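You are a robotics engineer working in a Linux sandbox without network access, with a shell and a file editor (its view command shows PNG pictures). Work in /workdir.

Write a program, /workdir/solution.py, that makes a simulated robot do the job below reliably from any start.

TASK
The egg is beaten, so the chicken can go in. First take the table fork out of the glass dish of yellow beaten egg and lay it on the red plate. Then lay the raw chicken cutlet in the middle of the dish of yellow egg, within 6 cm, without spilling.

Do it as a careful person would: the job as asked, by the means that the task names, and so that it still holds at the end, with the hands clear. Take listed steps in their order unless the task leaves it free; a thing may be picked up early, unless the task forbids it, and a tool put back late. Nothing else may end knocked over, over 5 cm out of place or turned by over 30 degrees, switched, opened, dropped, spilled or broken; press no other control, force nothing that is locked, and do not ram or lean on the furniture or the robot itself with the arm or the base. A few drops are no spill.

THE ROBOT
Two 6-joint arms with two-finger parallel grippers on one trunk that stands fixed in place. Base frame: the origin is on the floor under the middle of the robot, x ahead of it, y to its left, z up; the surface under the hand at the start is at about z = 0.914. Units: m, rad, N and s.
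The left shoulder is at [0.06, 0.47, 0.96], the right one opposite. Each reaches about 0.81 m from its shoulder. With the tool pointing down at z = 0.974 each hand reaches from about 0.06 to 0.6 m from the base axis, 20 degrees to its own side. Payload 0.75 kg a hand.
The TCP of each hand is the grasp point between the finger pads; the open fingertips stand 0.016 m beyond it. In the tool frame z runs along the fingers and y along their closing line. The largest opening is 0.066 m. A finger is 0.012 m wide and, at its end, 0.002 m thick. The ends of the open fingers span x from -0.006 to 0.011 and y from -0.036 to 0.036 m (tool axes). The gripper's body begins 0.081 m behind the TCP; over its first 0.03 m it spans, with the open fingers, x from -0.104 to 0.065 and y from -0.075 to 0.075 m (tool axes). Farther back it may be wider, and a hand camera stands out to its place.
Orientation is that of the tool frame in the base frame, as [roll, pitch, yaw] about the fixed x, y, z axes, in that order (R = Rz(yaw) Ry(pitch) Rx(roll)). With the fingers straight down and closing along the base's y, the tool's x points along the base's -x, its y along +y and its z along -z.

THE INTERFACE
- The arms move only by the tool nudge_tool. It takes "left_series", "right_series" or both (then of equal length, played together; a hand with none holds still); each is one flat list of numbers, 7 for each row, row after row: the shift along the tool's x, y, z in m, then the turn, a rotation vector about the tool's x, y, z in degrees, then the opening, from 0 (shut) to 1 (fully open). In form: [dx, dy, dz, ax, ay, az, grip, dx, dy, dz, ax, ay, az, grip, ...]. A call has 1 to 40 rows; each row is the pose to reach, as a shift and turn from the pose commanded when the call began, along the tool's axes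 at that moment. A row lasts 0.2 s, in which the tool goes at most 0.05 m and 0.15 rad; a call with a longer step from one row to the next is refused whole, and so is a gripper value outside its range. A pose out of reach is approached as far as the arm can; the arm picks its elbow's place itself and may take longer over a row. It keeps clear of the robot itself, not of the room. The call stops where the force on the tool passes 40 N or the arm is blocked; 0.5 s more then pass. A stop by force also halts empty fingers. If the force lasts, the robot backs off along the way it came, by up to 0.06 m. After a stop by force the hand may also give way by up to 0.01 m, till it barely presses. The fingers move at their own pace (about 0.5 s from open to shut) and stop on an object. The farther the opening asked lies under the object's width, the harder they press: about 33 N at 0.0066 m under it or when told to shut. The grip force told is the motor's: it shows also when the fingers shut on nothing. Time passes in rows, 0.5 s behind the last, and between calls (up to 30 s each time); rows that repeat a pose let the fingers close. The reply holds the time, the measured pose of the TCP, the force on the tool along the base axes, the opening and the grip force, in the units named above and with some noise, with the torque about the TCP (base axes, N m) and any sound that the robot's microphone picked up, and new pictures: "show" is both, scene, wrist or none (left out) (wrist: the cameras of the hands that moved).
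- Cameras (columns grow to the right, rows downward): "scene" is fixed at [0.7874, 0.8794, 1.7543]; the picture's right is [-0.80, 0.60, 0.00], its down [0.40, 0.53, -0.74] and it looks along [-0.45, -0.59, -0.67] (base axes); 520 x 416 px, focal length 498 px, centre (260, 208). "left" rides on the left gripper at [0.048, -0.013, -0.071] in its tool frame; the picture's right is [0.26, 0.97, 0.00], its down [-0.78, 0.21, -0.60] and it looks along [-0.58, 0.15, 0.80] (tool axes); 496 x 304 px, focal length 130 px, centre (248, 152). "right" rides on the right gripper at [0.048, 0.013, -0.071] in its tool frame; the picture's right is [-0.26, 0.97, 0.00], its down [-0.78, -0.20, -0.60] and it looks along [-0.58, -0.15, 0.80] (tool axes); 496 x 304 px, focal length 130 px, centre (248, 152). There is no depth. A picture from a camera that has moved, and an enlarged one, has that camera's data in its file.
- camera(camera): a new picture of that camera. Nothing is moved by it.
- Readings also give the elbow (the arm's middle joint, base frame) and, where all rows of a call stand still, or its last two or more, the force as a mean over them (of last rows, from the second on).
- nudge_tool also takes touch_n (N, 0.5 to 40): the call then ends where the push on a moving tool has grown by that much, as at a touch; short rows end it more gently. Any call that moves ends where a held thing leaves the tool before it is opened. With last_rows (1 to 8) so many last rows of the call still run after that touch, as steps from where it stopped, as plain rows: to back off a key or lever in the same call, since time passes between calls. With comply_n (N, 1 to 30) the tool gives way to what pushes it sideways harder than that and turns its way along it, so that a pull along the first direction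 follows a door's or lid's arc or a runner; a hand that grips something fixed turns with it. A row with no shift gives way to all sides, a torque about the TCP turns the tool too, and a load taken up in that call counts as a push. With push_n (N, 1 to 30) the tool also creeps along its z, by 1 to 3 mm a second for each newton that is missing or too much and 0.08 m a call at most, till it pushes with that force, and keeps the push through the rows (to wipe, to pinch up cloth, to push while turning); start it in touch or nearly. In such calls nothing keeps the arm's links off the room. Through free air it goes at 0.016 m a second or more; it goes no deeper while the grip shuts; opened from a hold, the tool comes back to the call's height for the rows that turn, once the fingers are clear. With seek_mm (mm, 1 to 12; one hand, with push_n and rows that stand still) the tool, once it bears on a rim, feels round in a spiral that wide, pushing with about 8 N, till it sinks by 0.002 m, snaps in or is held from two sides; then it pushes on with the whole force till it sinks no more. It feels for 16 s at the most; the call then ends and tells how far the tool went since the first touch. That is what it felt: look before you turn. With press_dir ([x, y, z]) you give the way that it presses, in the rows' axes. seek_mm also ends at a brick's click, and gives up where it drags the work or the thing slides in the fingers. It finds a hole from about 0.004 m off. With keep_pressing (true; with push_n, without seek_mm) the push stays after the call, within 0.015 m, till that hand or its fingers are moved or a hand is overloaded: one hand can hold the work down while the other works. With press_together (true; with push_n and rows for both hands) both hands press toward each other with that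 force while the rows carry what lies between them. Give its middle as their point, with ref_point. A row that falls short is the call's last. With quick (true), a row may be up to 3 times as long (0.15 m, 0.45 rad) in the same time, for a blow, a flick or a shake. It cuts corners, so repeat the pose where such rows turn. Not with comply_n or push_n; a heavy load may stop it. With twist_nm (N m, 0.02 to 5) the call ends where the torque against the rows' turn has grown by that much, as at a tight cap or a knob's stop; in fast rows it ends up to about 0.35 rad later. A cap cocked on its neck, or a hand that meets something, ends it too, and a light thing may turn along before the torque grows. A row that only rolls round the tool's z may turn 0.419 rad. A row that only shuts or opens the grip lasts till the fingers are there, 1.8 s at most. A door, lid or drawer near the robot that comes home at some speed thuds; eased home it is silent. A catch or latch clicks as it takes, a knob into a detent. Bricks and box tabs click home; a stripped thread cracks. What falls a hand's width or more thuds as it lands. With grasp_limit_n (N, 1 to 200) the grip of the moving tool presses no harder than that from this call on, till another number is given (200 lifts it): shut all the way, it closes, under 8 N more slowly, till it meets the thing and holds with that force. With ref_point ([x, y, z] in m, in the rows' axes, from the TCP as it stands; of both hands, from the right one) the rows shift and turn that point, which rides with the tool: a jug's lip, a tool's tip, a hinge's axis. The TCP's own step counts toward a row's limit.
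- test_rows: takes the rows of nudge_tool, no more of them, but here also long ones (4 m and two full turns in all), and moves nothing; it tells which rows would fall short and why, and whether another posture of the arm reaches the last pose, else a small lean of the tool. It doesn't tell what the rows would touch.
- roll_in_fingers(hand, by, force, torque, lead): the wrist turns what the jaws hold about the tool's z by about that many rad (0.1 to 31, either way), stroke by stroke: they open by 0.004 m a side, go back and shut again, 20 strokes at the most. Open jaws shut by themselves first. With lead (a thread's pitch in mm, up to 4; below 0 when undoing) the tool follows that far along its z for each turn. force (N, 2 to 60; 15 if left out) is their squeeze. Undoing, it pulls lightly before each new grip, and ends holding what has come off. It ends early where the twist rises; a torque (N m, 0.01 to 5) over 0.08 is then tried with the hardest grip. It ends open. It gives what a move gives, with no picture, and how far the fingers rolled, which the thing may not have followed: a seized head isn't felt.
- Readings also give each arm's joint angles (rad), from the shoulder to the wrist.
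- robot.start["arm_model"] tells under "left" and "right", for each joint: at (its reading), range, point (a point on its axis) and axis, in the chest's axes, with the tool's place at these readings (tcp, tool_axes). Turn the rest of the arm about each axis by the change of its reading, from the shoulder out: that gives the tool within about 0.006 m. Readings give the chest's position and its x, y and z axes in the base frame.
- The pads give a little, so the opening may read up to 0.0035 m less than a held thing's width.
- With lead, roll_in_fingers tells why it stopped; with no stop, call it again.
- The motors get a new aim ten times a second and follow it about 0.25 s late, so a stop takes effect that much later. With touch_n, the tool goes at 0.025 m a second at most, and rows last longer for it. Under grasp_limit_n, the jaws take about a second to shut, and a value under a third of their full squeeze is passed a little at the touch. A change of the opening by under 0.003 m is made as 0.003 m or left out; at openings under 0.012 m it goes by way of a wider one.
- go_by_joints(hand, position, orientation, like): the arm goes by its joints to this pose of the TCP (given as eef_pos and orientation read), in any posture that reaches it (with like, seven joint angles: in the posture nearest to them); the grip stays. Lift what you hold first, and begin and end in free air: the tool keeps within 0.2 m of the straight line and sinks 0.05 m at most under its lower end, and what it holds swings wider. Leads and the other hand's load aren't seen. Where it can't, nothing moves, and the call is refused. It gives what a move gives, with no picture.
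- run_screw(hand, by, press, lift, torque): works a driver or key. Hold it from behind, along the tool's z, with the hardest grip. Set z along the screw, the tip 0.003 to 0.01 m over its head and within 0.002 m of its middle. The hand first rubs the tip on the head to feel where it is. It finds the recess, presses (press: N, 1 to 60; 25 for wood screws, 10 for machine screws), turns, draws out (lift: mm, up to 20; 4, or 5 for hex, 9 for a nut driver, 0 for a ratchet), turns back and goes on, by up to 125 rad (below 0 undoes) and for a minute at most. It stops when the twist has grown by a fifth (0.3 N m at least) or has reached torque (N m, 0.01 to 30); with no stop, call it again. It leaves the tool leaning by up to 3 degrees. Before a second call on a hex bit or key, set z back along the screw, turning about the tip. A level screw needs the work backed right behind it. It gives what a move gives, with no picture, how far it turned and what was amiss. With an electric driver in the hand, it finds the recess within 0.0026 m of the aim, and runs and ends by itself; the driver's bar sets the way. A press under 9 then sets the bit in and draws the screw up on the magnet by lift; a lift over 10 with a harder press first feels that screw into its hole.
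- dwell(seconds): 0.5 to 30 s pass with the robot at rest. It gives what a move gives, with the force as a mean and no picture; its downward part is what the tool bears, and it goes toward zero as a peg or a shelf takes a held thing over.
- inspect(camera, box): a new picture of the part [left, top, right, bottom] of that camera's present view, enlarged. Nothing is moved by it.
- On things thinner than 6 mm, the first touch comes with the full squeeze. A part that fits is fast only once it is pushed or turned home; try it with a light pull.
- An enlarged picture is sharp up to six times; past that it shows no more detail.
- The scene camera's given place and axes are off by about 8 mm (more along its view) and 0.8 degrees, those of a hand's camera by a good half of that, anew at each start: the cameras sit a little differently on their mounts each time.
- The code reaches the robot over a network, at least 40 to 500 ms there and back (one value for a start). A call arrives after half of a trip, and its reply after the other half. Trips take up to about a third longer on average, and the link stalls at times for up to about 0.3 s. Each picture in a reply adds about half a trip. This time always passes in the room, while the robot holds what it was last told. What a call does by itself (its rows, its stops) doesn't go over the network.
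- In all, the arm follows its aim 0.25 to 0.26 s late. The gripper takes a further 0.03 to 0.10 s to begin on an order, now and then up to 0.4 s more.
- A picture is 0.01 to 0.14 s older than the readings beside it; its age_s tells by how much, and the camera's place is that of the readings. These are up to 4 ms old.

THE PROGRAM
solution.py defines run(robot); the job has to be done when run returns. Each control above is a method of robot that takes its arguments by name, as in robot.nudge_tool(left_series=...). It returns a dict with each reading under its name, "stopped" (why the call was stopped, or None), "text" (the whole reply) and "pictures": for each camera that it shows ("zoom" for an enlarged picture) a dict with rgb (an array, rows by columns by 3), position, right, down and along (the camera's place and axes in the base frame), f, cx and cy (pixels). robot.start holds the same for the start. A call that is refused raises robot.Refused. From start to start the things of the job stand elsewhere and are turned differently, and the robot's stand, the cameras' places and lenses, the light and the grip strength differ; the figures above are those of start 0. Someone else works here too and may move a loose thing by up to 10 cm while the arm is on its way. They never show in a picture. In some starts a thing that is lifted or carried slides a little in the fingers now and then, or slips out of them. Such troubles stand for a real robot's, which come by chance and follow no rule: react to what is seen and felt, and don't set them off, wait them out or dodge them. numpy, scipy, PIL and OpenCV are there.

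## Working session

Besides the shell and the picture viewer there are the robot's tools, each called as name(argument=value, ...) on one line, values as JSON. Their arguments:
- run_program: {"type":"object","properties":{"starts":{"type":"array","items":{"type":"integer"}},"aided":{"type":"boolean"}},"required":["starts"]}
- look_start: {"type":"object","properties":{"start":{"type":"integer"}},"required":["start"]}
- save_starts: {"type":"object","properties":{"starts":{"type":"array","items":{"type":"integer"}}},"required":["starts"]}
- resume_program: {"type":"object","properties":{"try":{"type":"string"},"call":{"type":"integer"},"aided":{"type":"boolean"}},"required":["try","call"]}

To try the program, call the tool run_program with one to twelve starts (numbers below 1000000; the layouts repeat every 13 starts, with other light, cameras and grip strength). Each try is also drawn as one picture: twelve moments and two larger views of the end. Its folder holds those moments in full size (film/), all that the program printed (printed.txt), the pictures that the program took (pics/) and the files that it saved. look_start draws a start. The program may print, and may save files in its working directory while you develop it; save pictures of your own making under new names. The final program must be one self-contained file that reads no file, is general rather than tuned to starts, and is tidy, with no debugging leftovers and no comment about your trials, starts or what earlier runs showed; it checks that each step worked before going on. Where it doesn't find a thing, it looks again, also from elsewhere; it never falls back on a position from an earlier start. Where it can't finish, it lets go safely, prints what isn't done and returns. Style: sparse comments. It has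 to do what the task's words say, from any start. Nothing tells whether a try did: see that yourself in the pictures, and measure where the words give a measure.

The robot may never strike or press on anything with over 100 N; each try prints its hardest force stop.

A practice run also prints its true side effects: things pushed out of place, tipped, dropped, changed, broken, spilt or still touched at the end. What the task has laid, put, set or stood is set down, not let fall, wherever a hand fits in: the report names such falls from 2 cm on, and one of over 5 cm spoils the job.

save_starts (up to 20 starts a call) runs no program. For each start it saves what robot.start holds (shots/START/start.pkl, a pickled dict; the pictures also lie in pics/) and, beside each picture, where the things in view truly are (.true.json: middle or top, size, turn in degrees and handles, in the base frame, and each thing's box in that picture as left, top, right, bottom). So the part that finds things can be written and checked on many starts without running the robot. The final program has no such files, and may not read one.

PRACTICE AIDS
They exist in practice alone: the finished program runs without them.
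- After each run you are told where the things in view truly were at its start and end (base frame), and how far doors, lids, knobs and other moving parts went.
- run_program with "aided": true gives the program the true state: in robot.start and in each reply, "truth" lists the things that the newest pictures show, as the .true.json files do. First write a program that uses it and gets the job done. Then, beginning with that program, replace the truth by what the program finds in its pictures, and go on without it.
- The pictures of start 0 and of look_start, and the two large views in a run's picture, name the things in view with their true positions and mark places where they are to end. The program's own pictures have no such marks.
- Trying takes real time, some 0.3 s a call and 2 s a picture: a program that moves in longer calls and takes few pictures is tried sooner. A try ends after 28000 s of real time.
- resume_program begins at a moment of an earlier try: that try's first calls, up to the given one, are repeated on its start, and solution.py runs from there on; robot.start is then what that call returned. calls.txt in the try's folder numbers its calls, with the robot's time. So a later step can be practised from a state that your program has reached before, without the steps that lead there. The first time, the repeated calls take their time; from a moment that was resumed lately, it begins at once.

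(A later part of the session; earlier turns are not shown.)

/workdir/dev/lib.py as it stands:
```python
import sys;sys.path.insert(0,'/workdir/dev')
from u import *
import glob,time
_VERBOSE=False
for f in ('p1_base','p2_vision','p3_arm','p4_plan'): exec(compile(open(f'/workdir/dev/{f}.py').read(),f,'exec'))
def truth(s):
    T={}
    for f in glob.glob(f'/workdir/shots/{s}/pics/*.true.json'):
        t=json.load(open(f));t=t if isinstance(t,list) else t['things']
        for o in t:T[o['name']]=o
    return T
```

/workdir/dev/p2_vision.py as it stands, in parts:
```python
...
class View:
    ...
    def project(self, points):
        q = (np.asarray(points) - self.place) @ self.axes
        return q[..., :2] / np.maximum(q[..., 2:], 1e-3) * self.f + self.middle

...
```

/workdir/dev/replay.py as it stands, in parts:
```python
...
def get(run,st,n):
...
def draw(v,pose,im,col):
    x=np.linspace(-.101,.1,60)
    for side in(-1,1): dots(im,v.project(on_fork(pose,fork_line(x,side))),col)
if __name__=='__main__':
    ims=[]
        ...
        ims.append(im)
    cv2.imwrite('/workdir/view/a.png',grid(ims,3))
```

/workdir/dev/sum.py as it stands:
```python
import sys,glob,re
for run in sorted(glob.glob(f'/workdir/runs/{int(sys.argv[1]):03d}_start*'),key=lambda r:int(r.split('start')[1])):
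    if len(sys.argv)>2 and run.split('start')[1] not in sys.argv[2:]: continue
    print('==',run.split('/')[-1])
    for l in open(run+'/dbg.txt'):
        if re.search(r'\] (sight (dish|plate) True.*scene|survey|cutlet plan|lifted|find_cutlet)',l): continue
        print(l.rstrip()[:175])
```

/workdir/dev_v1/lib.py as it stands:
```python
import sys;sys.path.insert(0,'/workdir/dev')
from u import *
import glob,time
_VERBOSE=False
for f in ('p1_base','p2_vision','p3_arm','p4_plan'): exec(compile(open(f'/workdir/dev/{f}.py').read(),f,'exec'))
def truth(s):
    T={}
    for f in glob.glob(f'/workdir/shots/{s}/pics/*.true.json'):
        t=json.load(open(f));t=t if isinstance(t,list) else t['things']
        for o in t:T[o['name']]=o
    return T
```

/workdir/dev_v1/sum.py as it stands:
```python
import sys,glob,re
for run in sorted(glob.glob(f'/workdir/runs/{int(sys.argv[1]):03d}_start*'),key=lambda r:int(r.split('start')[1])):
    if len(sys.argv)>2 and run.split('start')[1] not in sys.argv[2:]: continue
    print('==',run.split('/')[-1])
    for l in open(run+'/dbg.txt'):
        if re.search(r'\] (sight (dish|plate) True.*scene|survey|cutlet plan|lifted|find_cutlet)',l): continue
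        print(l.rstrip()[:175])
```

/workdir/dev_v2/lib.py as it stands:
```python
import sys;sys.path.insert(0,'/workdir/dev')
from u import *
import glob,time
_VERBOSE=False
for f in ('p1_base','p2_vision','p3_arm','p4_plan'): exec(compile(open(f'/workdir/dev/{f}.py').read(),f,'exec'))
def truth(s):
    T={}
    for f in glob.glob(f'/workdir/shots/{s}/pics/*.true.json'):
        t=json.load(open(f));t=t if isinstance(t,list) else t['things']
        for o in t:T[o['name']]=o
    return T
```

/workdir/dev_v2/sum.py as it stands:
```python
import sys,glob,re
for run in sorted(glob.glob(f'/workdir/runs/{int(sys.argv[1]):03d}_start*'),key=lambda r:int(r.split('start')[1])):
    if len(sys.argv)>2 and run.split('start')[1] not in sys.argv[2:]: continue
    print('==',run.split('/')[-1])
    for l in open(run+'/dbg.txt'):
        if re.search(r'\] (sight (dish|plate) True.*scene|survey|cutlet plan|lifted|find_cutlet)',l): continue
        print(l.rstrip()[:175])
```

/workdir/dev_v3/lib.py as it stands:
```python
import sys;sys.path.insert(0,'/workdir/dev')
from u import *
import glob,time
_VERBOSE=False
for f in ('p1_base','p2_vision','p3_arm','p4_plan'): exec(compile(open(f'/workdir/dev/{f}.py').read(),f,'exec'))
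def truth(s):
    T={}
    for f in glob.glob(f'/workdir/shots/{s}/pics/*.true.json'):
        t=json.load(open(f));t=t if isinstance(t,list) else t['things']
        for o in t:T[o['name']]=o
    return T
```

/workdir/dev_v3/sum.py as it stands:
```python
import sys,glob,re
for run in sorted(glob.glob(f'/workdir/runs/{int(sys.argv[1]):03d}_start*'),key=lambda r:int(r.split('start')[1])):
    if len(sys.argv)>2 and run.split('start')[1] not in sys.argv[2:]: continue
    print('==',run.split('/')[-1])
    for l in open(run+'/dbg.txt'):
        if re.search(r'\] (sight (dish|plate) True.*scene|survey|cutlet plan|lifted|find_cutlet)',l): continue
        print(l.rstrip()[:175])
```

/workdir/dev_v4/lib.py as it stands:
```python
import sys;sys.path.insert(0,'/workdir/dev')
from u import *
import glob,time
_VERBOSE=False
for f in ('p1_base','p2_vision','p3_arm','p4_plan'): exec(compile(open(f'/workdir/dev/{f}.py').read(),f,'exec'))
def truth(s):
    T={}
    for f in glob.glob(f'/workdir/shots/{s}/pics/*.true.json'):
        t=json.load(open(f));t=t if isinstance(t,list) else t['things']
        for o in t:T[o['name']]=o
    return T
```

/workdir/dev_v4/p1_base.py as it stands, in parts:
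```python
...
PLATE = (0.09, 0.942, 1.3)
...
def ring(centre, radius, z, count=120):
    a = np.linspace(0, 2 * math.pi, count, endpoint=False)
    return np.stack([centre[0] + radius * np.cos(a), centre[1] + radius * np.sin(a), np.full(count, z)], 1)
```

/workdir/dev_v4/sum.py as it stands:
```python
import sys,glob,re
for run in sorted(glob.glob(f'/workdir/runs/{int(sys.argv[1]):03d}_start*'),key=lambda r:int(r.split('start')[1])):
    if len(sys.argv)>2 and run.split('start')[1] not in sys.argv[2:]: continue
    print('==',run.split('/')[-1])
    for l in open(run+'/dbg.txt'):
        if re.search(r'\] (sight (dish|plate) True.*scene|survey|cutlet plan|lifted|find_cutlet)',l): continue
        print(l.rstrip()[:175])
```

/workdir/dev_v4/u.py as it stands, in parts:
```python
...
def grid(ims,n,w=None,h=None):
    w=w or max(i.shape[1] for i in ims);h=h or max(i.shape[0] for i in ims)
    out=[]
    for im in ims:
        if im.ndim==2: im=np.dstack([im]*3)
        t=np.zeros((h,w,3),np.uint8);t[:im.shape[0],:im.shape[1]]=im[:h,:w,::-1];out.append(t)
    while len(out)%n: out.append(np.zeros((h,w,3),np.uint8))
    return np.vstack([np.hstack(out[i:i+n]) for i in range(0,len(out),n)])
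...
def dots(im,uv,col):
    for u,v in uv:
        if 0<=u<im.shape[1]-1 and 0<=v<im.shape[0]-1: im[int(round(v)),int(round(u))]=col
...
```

```bash
cd /workdir && python3 dev/sum.py 34 158 2>/dev/null | head -42; python3 dev/sum.py 34 156 | grep -v "sight \(dish\|plate\)" | sed -n 14,110p | cut -c1-150
```

```text
== 034_start158
[6 8s] sight dish True dish_err [ -3. -14.] left tilt [5.2 0.6] mm 0.89
[9 11s] find_fork [ 0.397   0.2493  0.9616  2.5417  0.3555 -0.0072] 0.98 | fork [0.399, 0.265, 0.963] 2.548 21
[9 11s] plan 0 3.0 hold [-0.078  -0.     -0.0011] beta 30 flip 1
[11 17s] sight dish True dish_err [ 8. -1.] left tilt [6.5 0.6] mm 0.89
[11 17s] sight_fork [0.4013 0.2603 0.9626 2.4763 0.3632 0.0302] 0.59 seen 0.67 | fork [0.399, 0.265, 0.963] 2.548 21
[11 17s] plan 0 1.9 hold [-0.078  -0.     -0.0011] beta 30 flip 1
[14 21s] at grasp [0.459  0.215  0.9892] [0.4597 0.2151 0.986 ] | fork [0.399, 0.265, 0.963] 2.548 21 F [15.2, -9.7, 2.6]
[15 23s] shut 0.0127 | fork [0.4, 0.267, 0.962] 2.548 21
[18 27s] lay [ 0.4904 -0.0113  0.9479  4.8869  0.0404  0.    ] 1.4
[36 60s] slid_fork 0.0011 31.9 leg 17 | fork [0.408, 0.124, 0.985] -1.414 88
[39 65s] lay [ 0.4904 -0.0113  0.9479  4.8869  0.0404  0.    ] -0.4
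[45 72s] sight plate True plate_err [-8.  7.] left tilt [10.3  1.7] mm 0.89
[45 72s] lay [0.4826 0.0105 0.9479 4.8869 0.0404 0.    ] -0.6
[50 81s] at lay [0.4691 0.0873 0.9584] [0.47   0.0872 0.9623] 0.0022 | fork [0.476, 0.0, 0.943] -1.361 90 F [2.9, 1.1, 7.0]
[57 93s] find_fork [ 0.4684 -0.0104  0.9436  4.8736  0.1278 -0.2619] 0.29 | fork [0.475, 0.0, 0.942] -1.361 103
[59 100s] sight plate True plate_err [-25. -19.] left tilt [ 6.9 -0.1] mm 0.89
[59 100s] find_fork [ 0.384  -0.0828  0.948   5.1502 -0.2647  0.0109] 0.09 | fork [0.475, 0.0, 0.942] -1.361 103
[61 106s] find_fork [ 0.4657  0.0197  0.9437  5.184  -0.2055 -0.4842] 0.36 | fork [0.475, 0.0, 0.942] -1.361 103
[61 106s] plan 0 1.3 hold [-0.0766  0.      0.0028] beta 20 flip 0
[63 112s] sight plate True plate_err [ 49. -31.] left tilt [7.3 1. ] mm 0.89
[63 112s] sight_fork [ 0.4205  0.0089  0.9359  5.1856 -0.13   -0.0081] -0.05 seen 0.78 | fork [0.479, -0.004, 0.943] -1.396 93
[63 112s] TROUBLE the fork does not show where it was
[66 118s] find_fork [ 0.4681  0.0177  0.9437  5.1859 -0.2248 -0.1692] 0.22 | fork [0.479, -0.005, 0.943] -1.396 93
[68 125s] sight plate True plate_err [-28. -20.] left tilt [ 6.6 -0.1] mm 0.89
[68 125s] find_fork [ 0.3856 -0.0811  0.9466  5.1756 -0.2472  0.0119] 0.11 | fork [0.479, -0.005, 0.943] -1.396 93
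[70 132s] find_fork [ 0.4698  0.0168  0.9435  5.1822 -0.2266 -0.1682] 0.25 | fork [0.479, -0.005, 0.943] -1.396 93
[71 132s] find_fork [ 0.4685  0.0173  0.9441  5.1843 -0.2244 -0.15  ] 0.24 | fork [0.479, -0.005, 0.943] -1.396 93
[73 141s] sight plate True plate_err [-27. -20.] left tilt [ 6.6 -0.3] mm 0.89
[73 141s] find_fork [ 0.3811 -0.0806  0.948   5.1848 -0.2615  0.0044] 0.11 | fork [0.479, -0.005, 0.943] -1.396 93
[75 147s] find_fork [ 0.4598  0.4151  0.9715  5.2124  0.0158 -0.0417] 0.01 | fork [0.479, -0.005, 0.943] -1.396 93
[77 154s] sight plate True plate_err [-27. -20.] left tilt [ 6.8 -0.4] mm 0.89
[77 154s] find_fork [ 0.3832 -0.08    0.9477  5.1838 -0.2585 -0.0133] 0.11 | fork [0.479, -0.005, 0.943] -1.396 93
[79 157s] find_fork [0.4176 0.0107 0.9443 2.1819 0.2242 0.0289] 0.04 | fork [0.479, -0.005, 0.943] -1.396 93
[81 161s] sight dish True dish_err [-5. -9.] left tilt [6.9 2. ] mm 0.89
[81 161s] find_fork [ 0.3177  0.2055  0.9694  2.548  -0.4837 -0.1249] 0.05 | fork [0.479, -0.005, 0.943] -1.396 93
[83 166s] find_fork [ 0.4691  0.0175  0.943   5.1853 -0.2273 -0.1483] 0.26 | fork [0.479, -0.005, 0.943] -1.396 93
[84 166s] find_fork [ 0.4682  0.0172  0.9437  5.1796 -0.2212 -0.161 ] 0.23 | fork [0.479, -0.005, 0.943] -1.396 93
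[86 175s] sight plate True plate_err [-30. -22.] left tilt [6.1 0.2] mm 0.89
[86 175s] find_fork [ 0.386  -0.0676  0.9483  5.1931  0.0586 -0.0069] 0.11 | fork [0.479, -0.005, 0.943] -1.396 93
[88 181s] find_fork [ 0.4683  0.0176  0.944   5.1822 -0.225  -0.1653] 0.22 | fork [0.479, -0.005, 0.943] -1.396 93
[90 188s] sight plate True plate_err [-28. -21.] left tilt [ 6.4 -0.2] mm 0.89
[37 67s] at lay [0.4726 0.3647 0.9849] [0.473  0.366  0.9849] 0.0138 | fork [0.439, 0.306, 0.965] -2.129 22 F [0.4, 0.0, 3.9]
[45 82s] find_fork [ 0.4325  0.2978  0.9537  4.1159  0.3002 -0.0236] 0.66 | fork [0.427, 0.293, 0.956] -2.147 16
[45 82s] plan 0 3.5 hold [-0.0805  0.      0.0048] beta 40 flip 0
[47 89s] sight_fork [0.4299 0.2956 0.9558 4.1433 0.3176 0.1027] 1.16 seen 1.00 | fork [0.427, 0.293, 0.956] -2.147 16
[47 89s] plan 0 1.6 hold [-0.0796  0.      0.0015] beta 40 flip 0
[51 94s] at grasp [0.4704 0.3589 0.9821] [0.4703 0.3579 0.9856] | fork [0.427, 0.293, 0.956] -2.147 16 F [11.2, 1.1, 19.5]
[52 96s] shut 0.0149 | fork [0.426, 0.291, 0.956] -2.129 16
[55 100s] lay [ 0.4802 -0.1452  0.9479  5.0615  0.0404  0.    ] 1.5
[68 118s] slid_fork 0.0 25.7 leg 12 | fork [0.46, 0.064, 0.922] -1.641 1
[71 122s] lay [ 0.4802 -0.1452  0.9479  5.0615  0.0404  0.    ] 0.2
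[79 134s] lay [ 0.4793 -0.1396  0.9479  5.0615  0.0404  0.    ] 0.1
[82 140s] TROUBLE the fork is not between the fingers
[89 152s] find_fork [ 0.4736  0.0151  0.9351  4.8079 -0.1419 -0.2201] 0.14 | fork [0.46, 0.064, 0.922] -1.641 1
[90 152s] find_fork [ 0.4601  0.1287  0.9223  1.5575 -0.0057  0.1487] 0.15 | fork [0.46, 0.064, 0.922] -1.641 1
[91 152s] find_fork [0.4317 0.1408 0.9713 3.4807 0.0223 0.0301] -0.01 | fork [0.46, 0.064, 0.922] -1.641 1
[93 163s] find_fork [ 0.4241 -0.0032  0.922   4.4213 -0.0003  0.0087] 0.06 | fork [0.46, 0.064, 0.922] -1.641 1
[96 172s] find_fork [0.4545 0.0618 0.923  4.6401 0.0021 0.2018] 0.48 | fork [0.46, 0.064, 0.922] -1.641 1
[96 172s] plan 1 3.4 hold [0.0263 0.     0.0076] beta -35 flip 1
[99 183s] sight_fork [ 0.4588 -0.0051  0.9241  4.6683 -0.1448  3.3033] 0.59 seen 0.56 | fork [0.458, 0.002, 0.922] -1.641 1
[99 183s] plan 1 1.8 hold [0.0263 0.     0.0035] beta -35 flip 1
[102 186s] sight_fork [ 0.4573 -0.0062  0.9315  4.6742 -0.2191  3.3335] 0.78 seen 0.89 | fork [0.458, 0.002, 0.922] -1.641 1
[102 186s] plan 1 2.0 hold [ 0.0263 -0.      0.0035] beta -35 flip 1
[105 190s] at grasp [ 0.4567 -0.0214  0.9406] [ 0.4557 -0.0191  0.9404] | fork [0.458, 0.002, 0.922] -1.641 1 F [16.8, 15.3, 4.4]
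[106 192s] shut 0.0 | fork [0.458, 0.002, 0.922] -1.641 1
[106 192s] TROUBLE the fork is not between the fingers
[114 207s] find_fork [ 0.4495  0.0007  0.9252  4.5787 -0.1297  3.4599] 0.55 | fork [0.458, 0.002, 0.922] -1.641 1
[114 207s] plan 1 1.6 hold [0.0257 0.     0.0038] beta -25 flip 0
[117 218s] sight_fork [ 0.4638 -0.0151  0.9316  4.7058 -0.2009  3.1518] 0.31 seen 1.00 | fork [0.458, 0.002, 0.922] -1.641 1
[117 218s] plan 1 2.3 hold [ 0.0263 -0.      0.0035] beta -35 flip 0
[120 223s] at grasp [ 0.4637 -0.0308  0.9402] [ 0.4634 -0.0304  0.9329] | fork [0.458, 0.002, 0.922] -1.641 1 F [20.1, 19.3, 3.1]
[121 224s] shut 0.0 | fork [0.458, 0.002, 0.922] -1.641 1
[121 224s] TROUBLE the fork is not between the fingers
[128 235s] find_fork [ 0.4595  0.0426  0.9175  4.7032 -0.082   3.1156] 0.13 | fork [0.458, 0.002, 0.922] -1.641 1
[129 235s] find_fork [ 0.4455 -0.0165  0.9172  1.2859 -0.0625  3.3807] 0.18 | fork [0.458, 0.002, 0.922] -1.641 1
[131 244s] find_fork [ 0.4494  0.0007  0.9241  4.572  -0.1312  3.4765] 0.57 | fork [0.458, 0.002, 0.922] -1.641 1
[131 244s] plan 1 1.6 hold [0.026  0.     0.0037] beta -30 flip 0
[134 256s] sight_fork [ 0.4634 -0.0067  0.9293  4.7112 -0.1789  3.1103] 0.47 seen 1.00 | fork [0.458, 0.002, 0.922] -1.641 1
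[134 256s] plan 1 2.3 hold [0.0263 0.     0.0035] beta -35 flip 0
[137 260s] at grasp [ 0.4634 -0.0275  0.9374] [ 0.4637 -0.0278  0.9389] | fork [0.458, 0.002, 0.922] -1.641 1 F [15.0, 14.3, 3.5]
[138 262s] shut 0.0 | fork [0.458, 0.002, 0.922] -1.641 1
[138 262s] TROUBLE the fork is not between the fingers
[145 273s] find_fork [ 0.4598  0.044   0.9176  4.6999 -0.0784  3.1326] 0.12 | fork [0.458, 0.002, 0.922] -1.641 1
[146 273s] find_fork [ 0.4466 -0.0151  0.9178  1.2926 -0.0593  3.4021] 0.19 | fork [0.458, 0.002, 0.922] -1.641 1
[148 282s] find_fork [ 0.4493  0.0002  0.9243  4.5743 -0.1319  3.4467] 0.57 | fork [0.458, 0.002, 0.922] -1.641 1
[148 282s] plan 1 1.6 hold [0.0257 0.     0.0038] beta -25 flip 0
[151 293s] sight_fork [ 0.4639 -0.0154  0.9323  4.7079 -0.2031  3.1161] 0.32 seen 1.00 | fork [0.458, 0.002, 0.922] -1.641 1
[151 293s] plan 1 2.3 hold [ 0.0263 -0.      0.0035] beta -35 flip 0
[154 298s] at grasp [ 0.4638 -0.0311  0.941 ] [ 0.4634 -0.0316  0.9337] | fork [0.458, 0.002, 0.922] -1.641 1 F [21.2, 19.5, 2.9]
[155 299s] shut 0.0 | fork [0.458, 0.002, 0.922] -1.641 1
[155 299s] TROUBLE the fork is not between the fingers
[163 314s] find_fork [ 0.4498 -0.0001  0.9243  4.5792 -0.132   3.4255] 0.56 | fork [0.458, 0.002, 0.922] -1.641 1
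[163 314s] plan 1 1.6 hold [ 0.0257 -0.      0.0038] beta -25 flip 0
[166 326s] sight_fork [ 0.464  -0.0144  0.932   4.7058 -0.2039  3.1293] 0.32 seen 0.89 | fork [0.458, 0.002, 0.922] -1.641 1
[166 326s] plan 1 2.3 hold [0.0263 0.     0.0035] beta -35 flip 0
[169 330s] at grasp [ 0.4639 -0.0309  0.9407] [ 0.4637 -0.0308  0.9355] | fork [0.458, 0.002, 0.922] -1.641 1 F [15.4, 13.5, 2.6]
[170 332s] shut 0.0 | fork [0.458, 0.002, 0.922] -1.641 1
[170 332s] TROUBLE the fork is not between the fingers
[177 342s] find_fork [ 0.4595  0.0441  0.9174  4.7011 -0.0787  3.1237] 0.13 | fork [0.458, 0.002, 0.922] -1.641 1
[178 342s] find_fork [ 0.4452 -0.0164  0.917   1.2886 -0.0607  3.3833] 0.18 | fork [0.458, 0.002, 0.922] -1.641 1
[180 351s] find_fork [ 0.4492  0.0003  0.925   4.5747 -0.131   3.4579] 0.57 | fork [0.458, 0.002, 0.922] -1.641 1
[180 351s] plan 1 1.6 hold [0.0257 0.     0.0038] beta -25 flip 0
[183 363s] sight_fork [ 0.4639 -0.0136  0.932   4.7069 -0.2061  3.122 ] 0.32 seen 1.00 | fork [0.458, 0.002, 0.922] -1.641 1
[183 363s] plan 1 2.4 hold [0.0263 0.     0.0035] beta -35 flip 0
[186 368s] at grasp [ 0.4638 -0.0303  0.9408] [ 0.4652 -0.0301  0.9418] | fork [0.458, 0.002, 0.922] -1.641 1 F [18.7, 16.2, 4.2]
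[187 369s] shut 0.0 | fork [0.458, 0.002, 0.922] -1.641 1
[187 369s] TROUBLE the fork is not between the fingers
[194 380s] find_fork [ 0.4601  0.0442  0.9179  4.702  -0.0801  3.1289] 0.12 | fork [0.458, 0.002, 0.922] -1.641 1
[195 380s] find_fork [ 0.4466 -0.0151  0.9178  1.2926 -0.0593  3.4021] 0.19 | fork [0.458, 0.002, 0.922] -1.641 1
[197 389s] find_fork [ 0.4492  0.0009  0.9246  4.5745 -0.1343  3.4556] 0.57 | fork [0.458, 0.002, 0.922] -1.641 1
[197 389s] plan 1 1.6 hold [ 0.026  -0.      0.0037] beta -30 flip 0
[200 400s] sight_fork [ 0.4633 -0.0066  0.9295  4.7139 -0.1797  3.0875] 0.47 seen 1.00 | fork [0.458, 0.002, 0.922] -1.641 1
[200 400s] plan 1 2.3 hold [ 0.0263 -0.      0.0035] beta -35 flip 0
[203 405s] at grasp [ 0.4634 -0.0274  0.9376] [ 0.464  -0.0266  0.9322] | fork [0.458, 0.002, 0.922] -1.641 1 F [4.5, 2.7, 7.1]
[204 406s] shut 0.0 | fork [0.458, 0.002, 0.922] -1.641 1
[204 406s] TROUBLE the fork is not between the fingers
[212 422s] find_fork [ 0.4495  0.0007  0.9247  4.5783 -0.1313  3.4315] 0.56 | fork [0.458, 0.002, 0.922] -1.641 1
[212 422s] plan 1 1.6 hold [ 0.0257 -0.      0.0038] beta -25 flip 0
[215 433s] sight_fork [ 0.4638 -0.0117  0.9315  4.7088 -0.2125  3.1113] 0.31 seen 1.00 | fork [0.458, 0.002, 0.922] -1.641 1
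[215 433s] plan 1 2.4 hold [0.0263 0.     0.0035] beta -35 flip 0
[218 438s] at grasp [ 0.4638 -0.0293  0.9405] [ 0.4646 -0.0295  0.9325] | fork [0.458, 0.002, 0.922] -1.641 1 F [21.5, 19.5, 3.5]
[219 440s] shut 0.0 | fork [0.458, 0.002, 0.922] -1.641 1
[219 440s] TROUBLE the fork is not between the fingers
[226 450s] find_fork [ 0.4596  0.0449  0.9176  4.7011 -0.0783  3.1346] 0.12 | fork [0.458, 0.002, 0.922] -1.641 1
[227 450s] find_fork [ 0.4456 -0.016   0.9175  1.2895 -0.0599  3.3942] 0.19 | fork [0.458, 0.002, 0.922] -1.641 1
[229 460s] find_fork [ 0.4486  0.0008  0.9251  4.5721 -0.1334  3.4494] 0.57 | fork [0.458, 0.002, 0.922] -1.641 1
[229 460s] plan 1 1.6 hold [ 0.026  -0.      0.0037] beta -30 flip 0
[232 471s] sight_fork [ 0.4626 -0.0074  0.9295  4.7115 -0.1697  3.0238] 0.50 seen 1.00 | fork [0.458, 0.002, 0.922] -1.641 1
[232 471s] plan 1 2.2 hold [0.0263 0.     0.0035] beta -35 flip 0
[235 476s] at grasp [ 0.4626 -0.0278  0.9374] [ 0.4632 -0.0281  0.9352] | fork [0.458, 0.002, 0.922] -1.641 1 F [3.7, 3.4, 5.9]
[236 477s] shut 0.0 | fork [0.458, 0.002, 0.922] -1.641 1
[236 477s] TROUBLE the fork is not between the fingers
[243 488s] find_fork [0.459  0.0089 0.9263 1.5221 0.0775 3.1547] 0.17 | fork [0.458, 0.002, 0.922] -1.641 1
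[244 488s] find_fork [ 0.4457 -0.0159  0.9176  1.2905 -0.0602  3.3882] 0.19 | fork [0.458, 0.002, 0.922] -1.641 1
[246 497s] find_fork [ 0.449   0.0003  0.9243  4.576  -0.1324  3.4516] 0.58 | fork [0.458, 0.002, 0.922] -1.641 1
[246 497s] plan 1 1.6 hold [ 0.0257 -0.      0.0038] beta -25 flip 0
[249 508s] sight_fork [ 0.4637 -0.0131  0.9319  4.7076 -0.2061  3.1168] 0.32 seen 1.00 | fork [0.458, 0.002, 0.922] -1.641 1
[249 508s] plan 1 2.4 hold [0.0263 0.     0.0035] beta -35 flip 0
```

```bash
cd /workdir && export OMP_NUM_THREADS=1 OPENBLAS_NUM_THREADS=1 && cat > /tmp/r2.py <<'EOF'
src=open('/workdir/dev/replay.py').read().split("if __name__")[0];exec(src)
ims=[]
for s in sys.argv[1:]:
    r,st,n=map(int,s.split(':'))
    L=pickle.load(open(f'/workdir/runs/{r:03d}_start{st}/log.pkl','rb'))
    v,I,tp=get(r,st,n);im=v.rgb.copy()
    for k,name,a,d in L:
        if k==n and name=='dbg' and 'fork [' in a['text']:
            p=np.array([float(x) for x in a['text'].split('[')[1].split(']')[0].split()]);draw(v,p,im,(0,255,0))
    dots(im,v.project(ring(I['plate'],*PLATE[:2])),(0,255,255))
    cv2.putText(im,s,(3,14),0,.5,(0,255,0),1);ims.append(im)
cv2.imwrite('/workdir/view/a.png',grid(ims,3))
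EOF
python3 /tmp/r2.py 34:158:57 34:158:59 34:158:61 34:158:63 34:156:99 34:156:114 34:156:117 34:156:128 34:156:89
```

```text
(no output)
```

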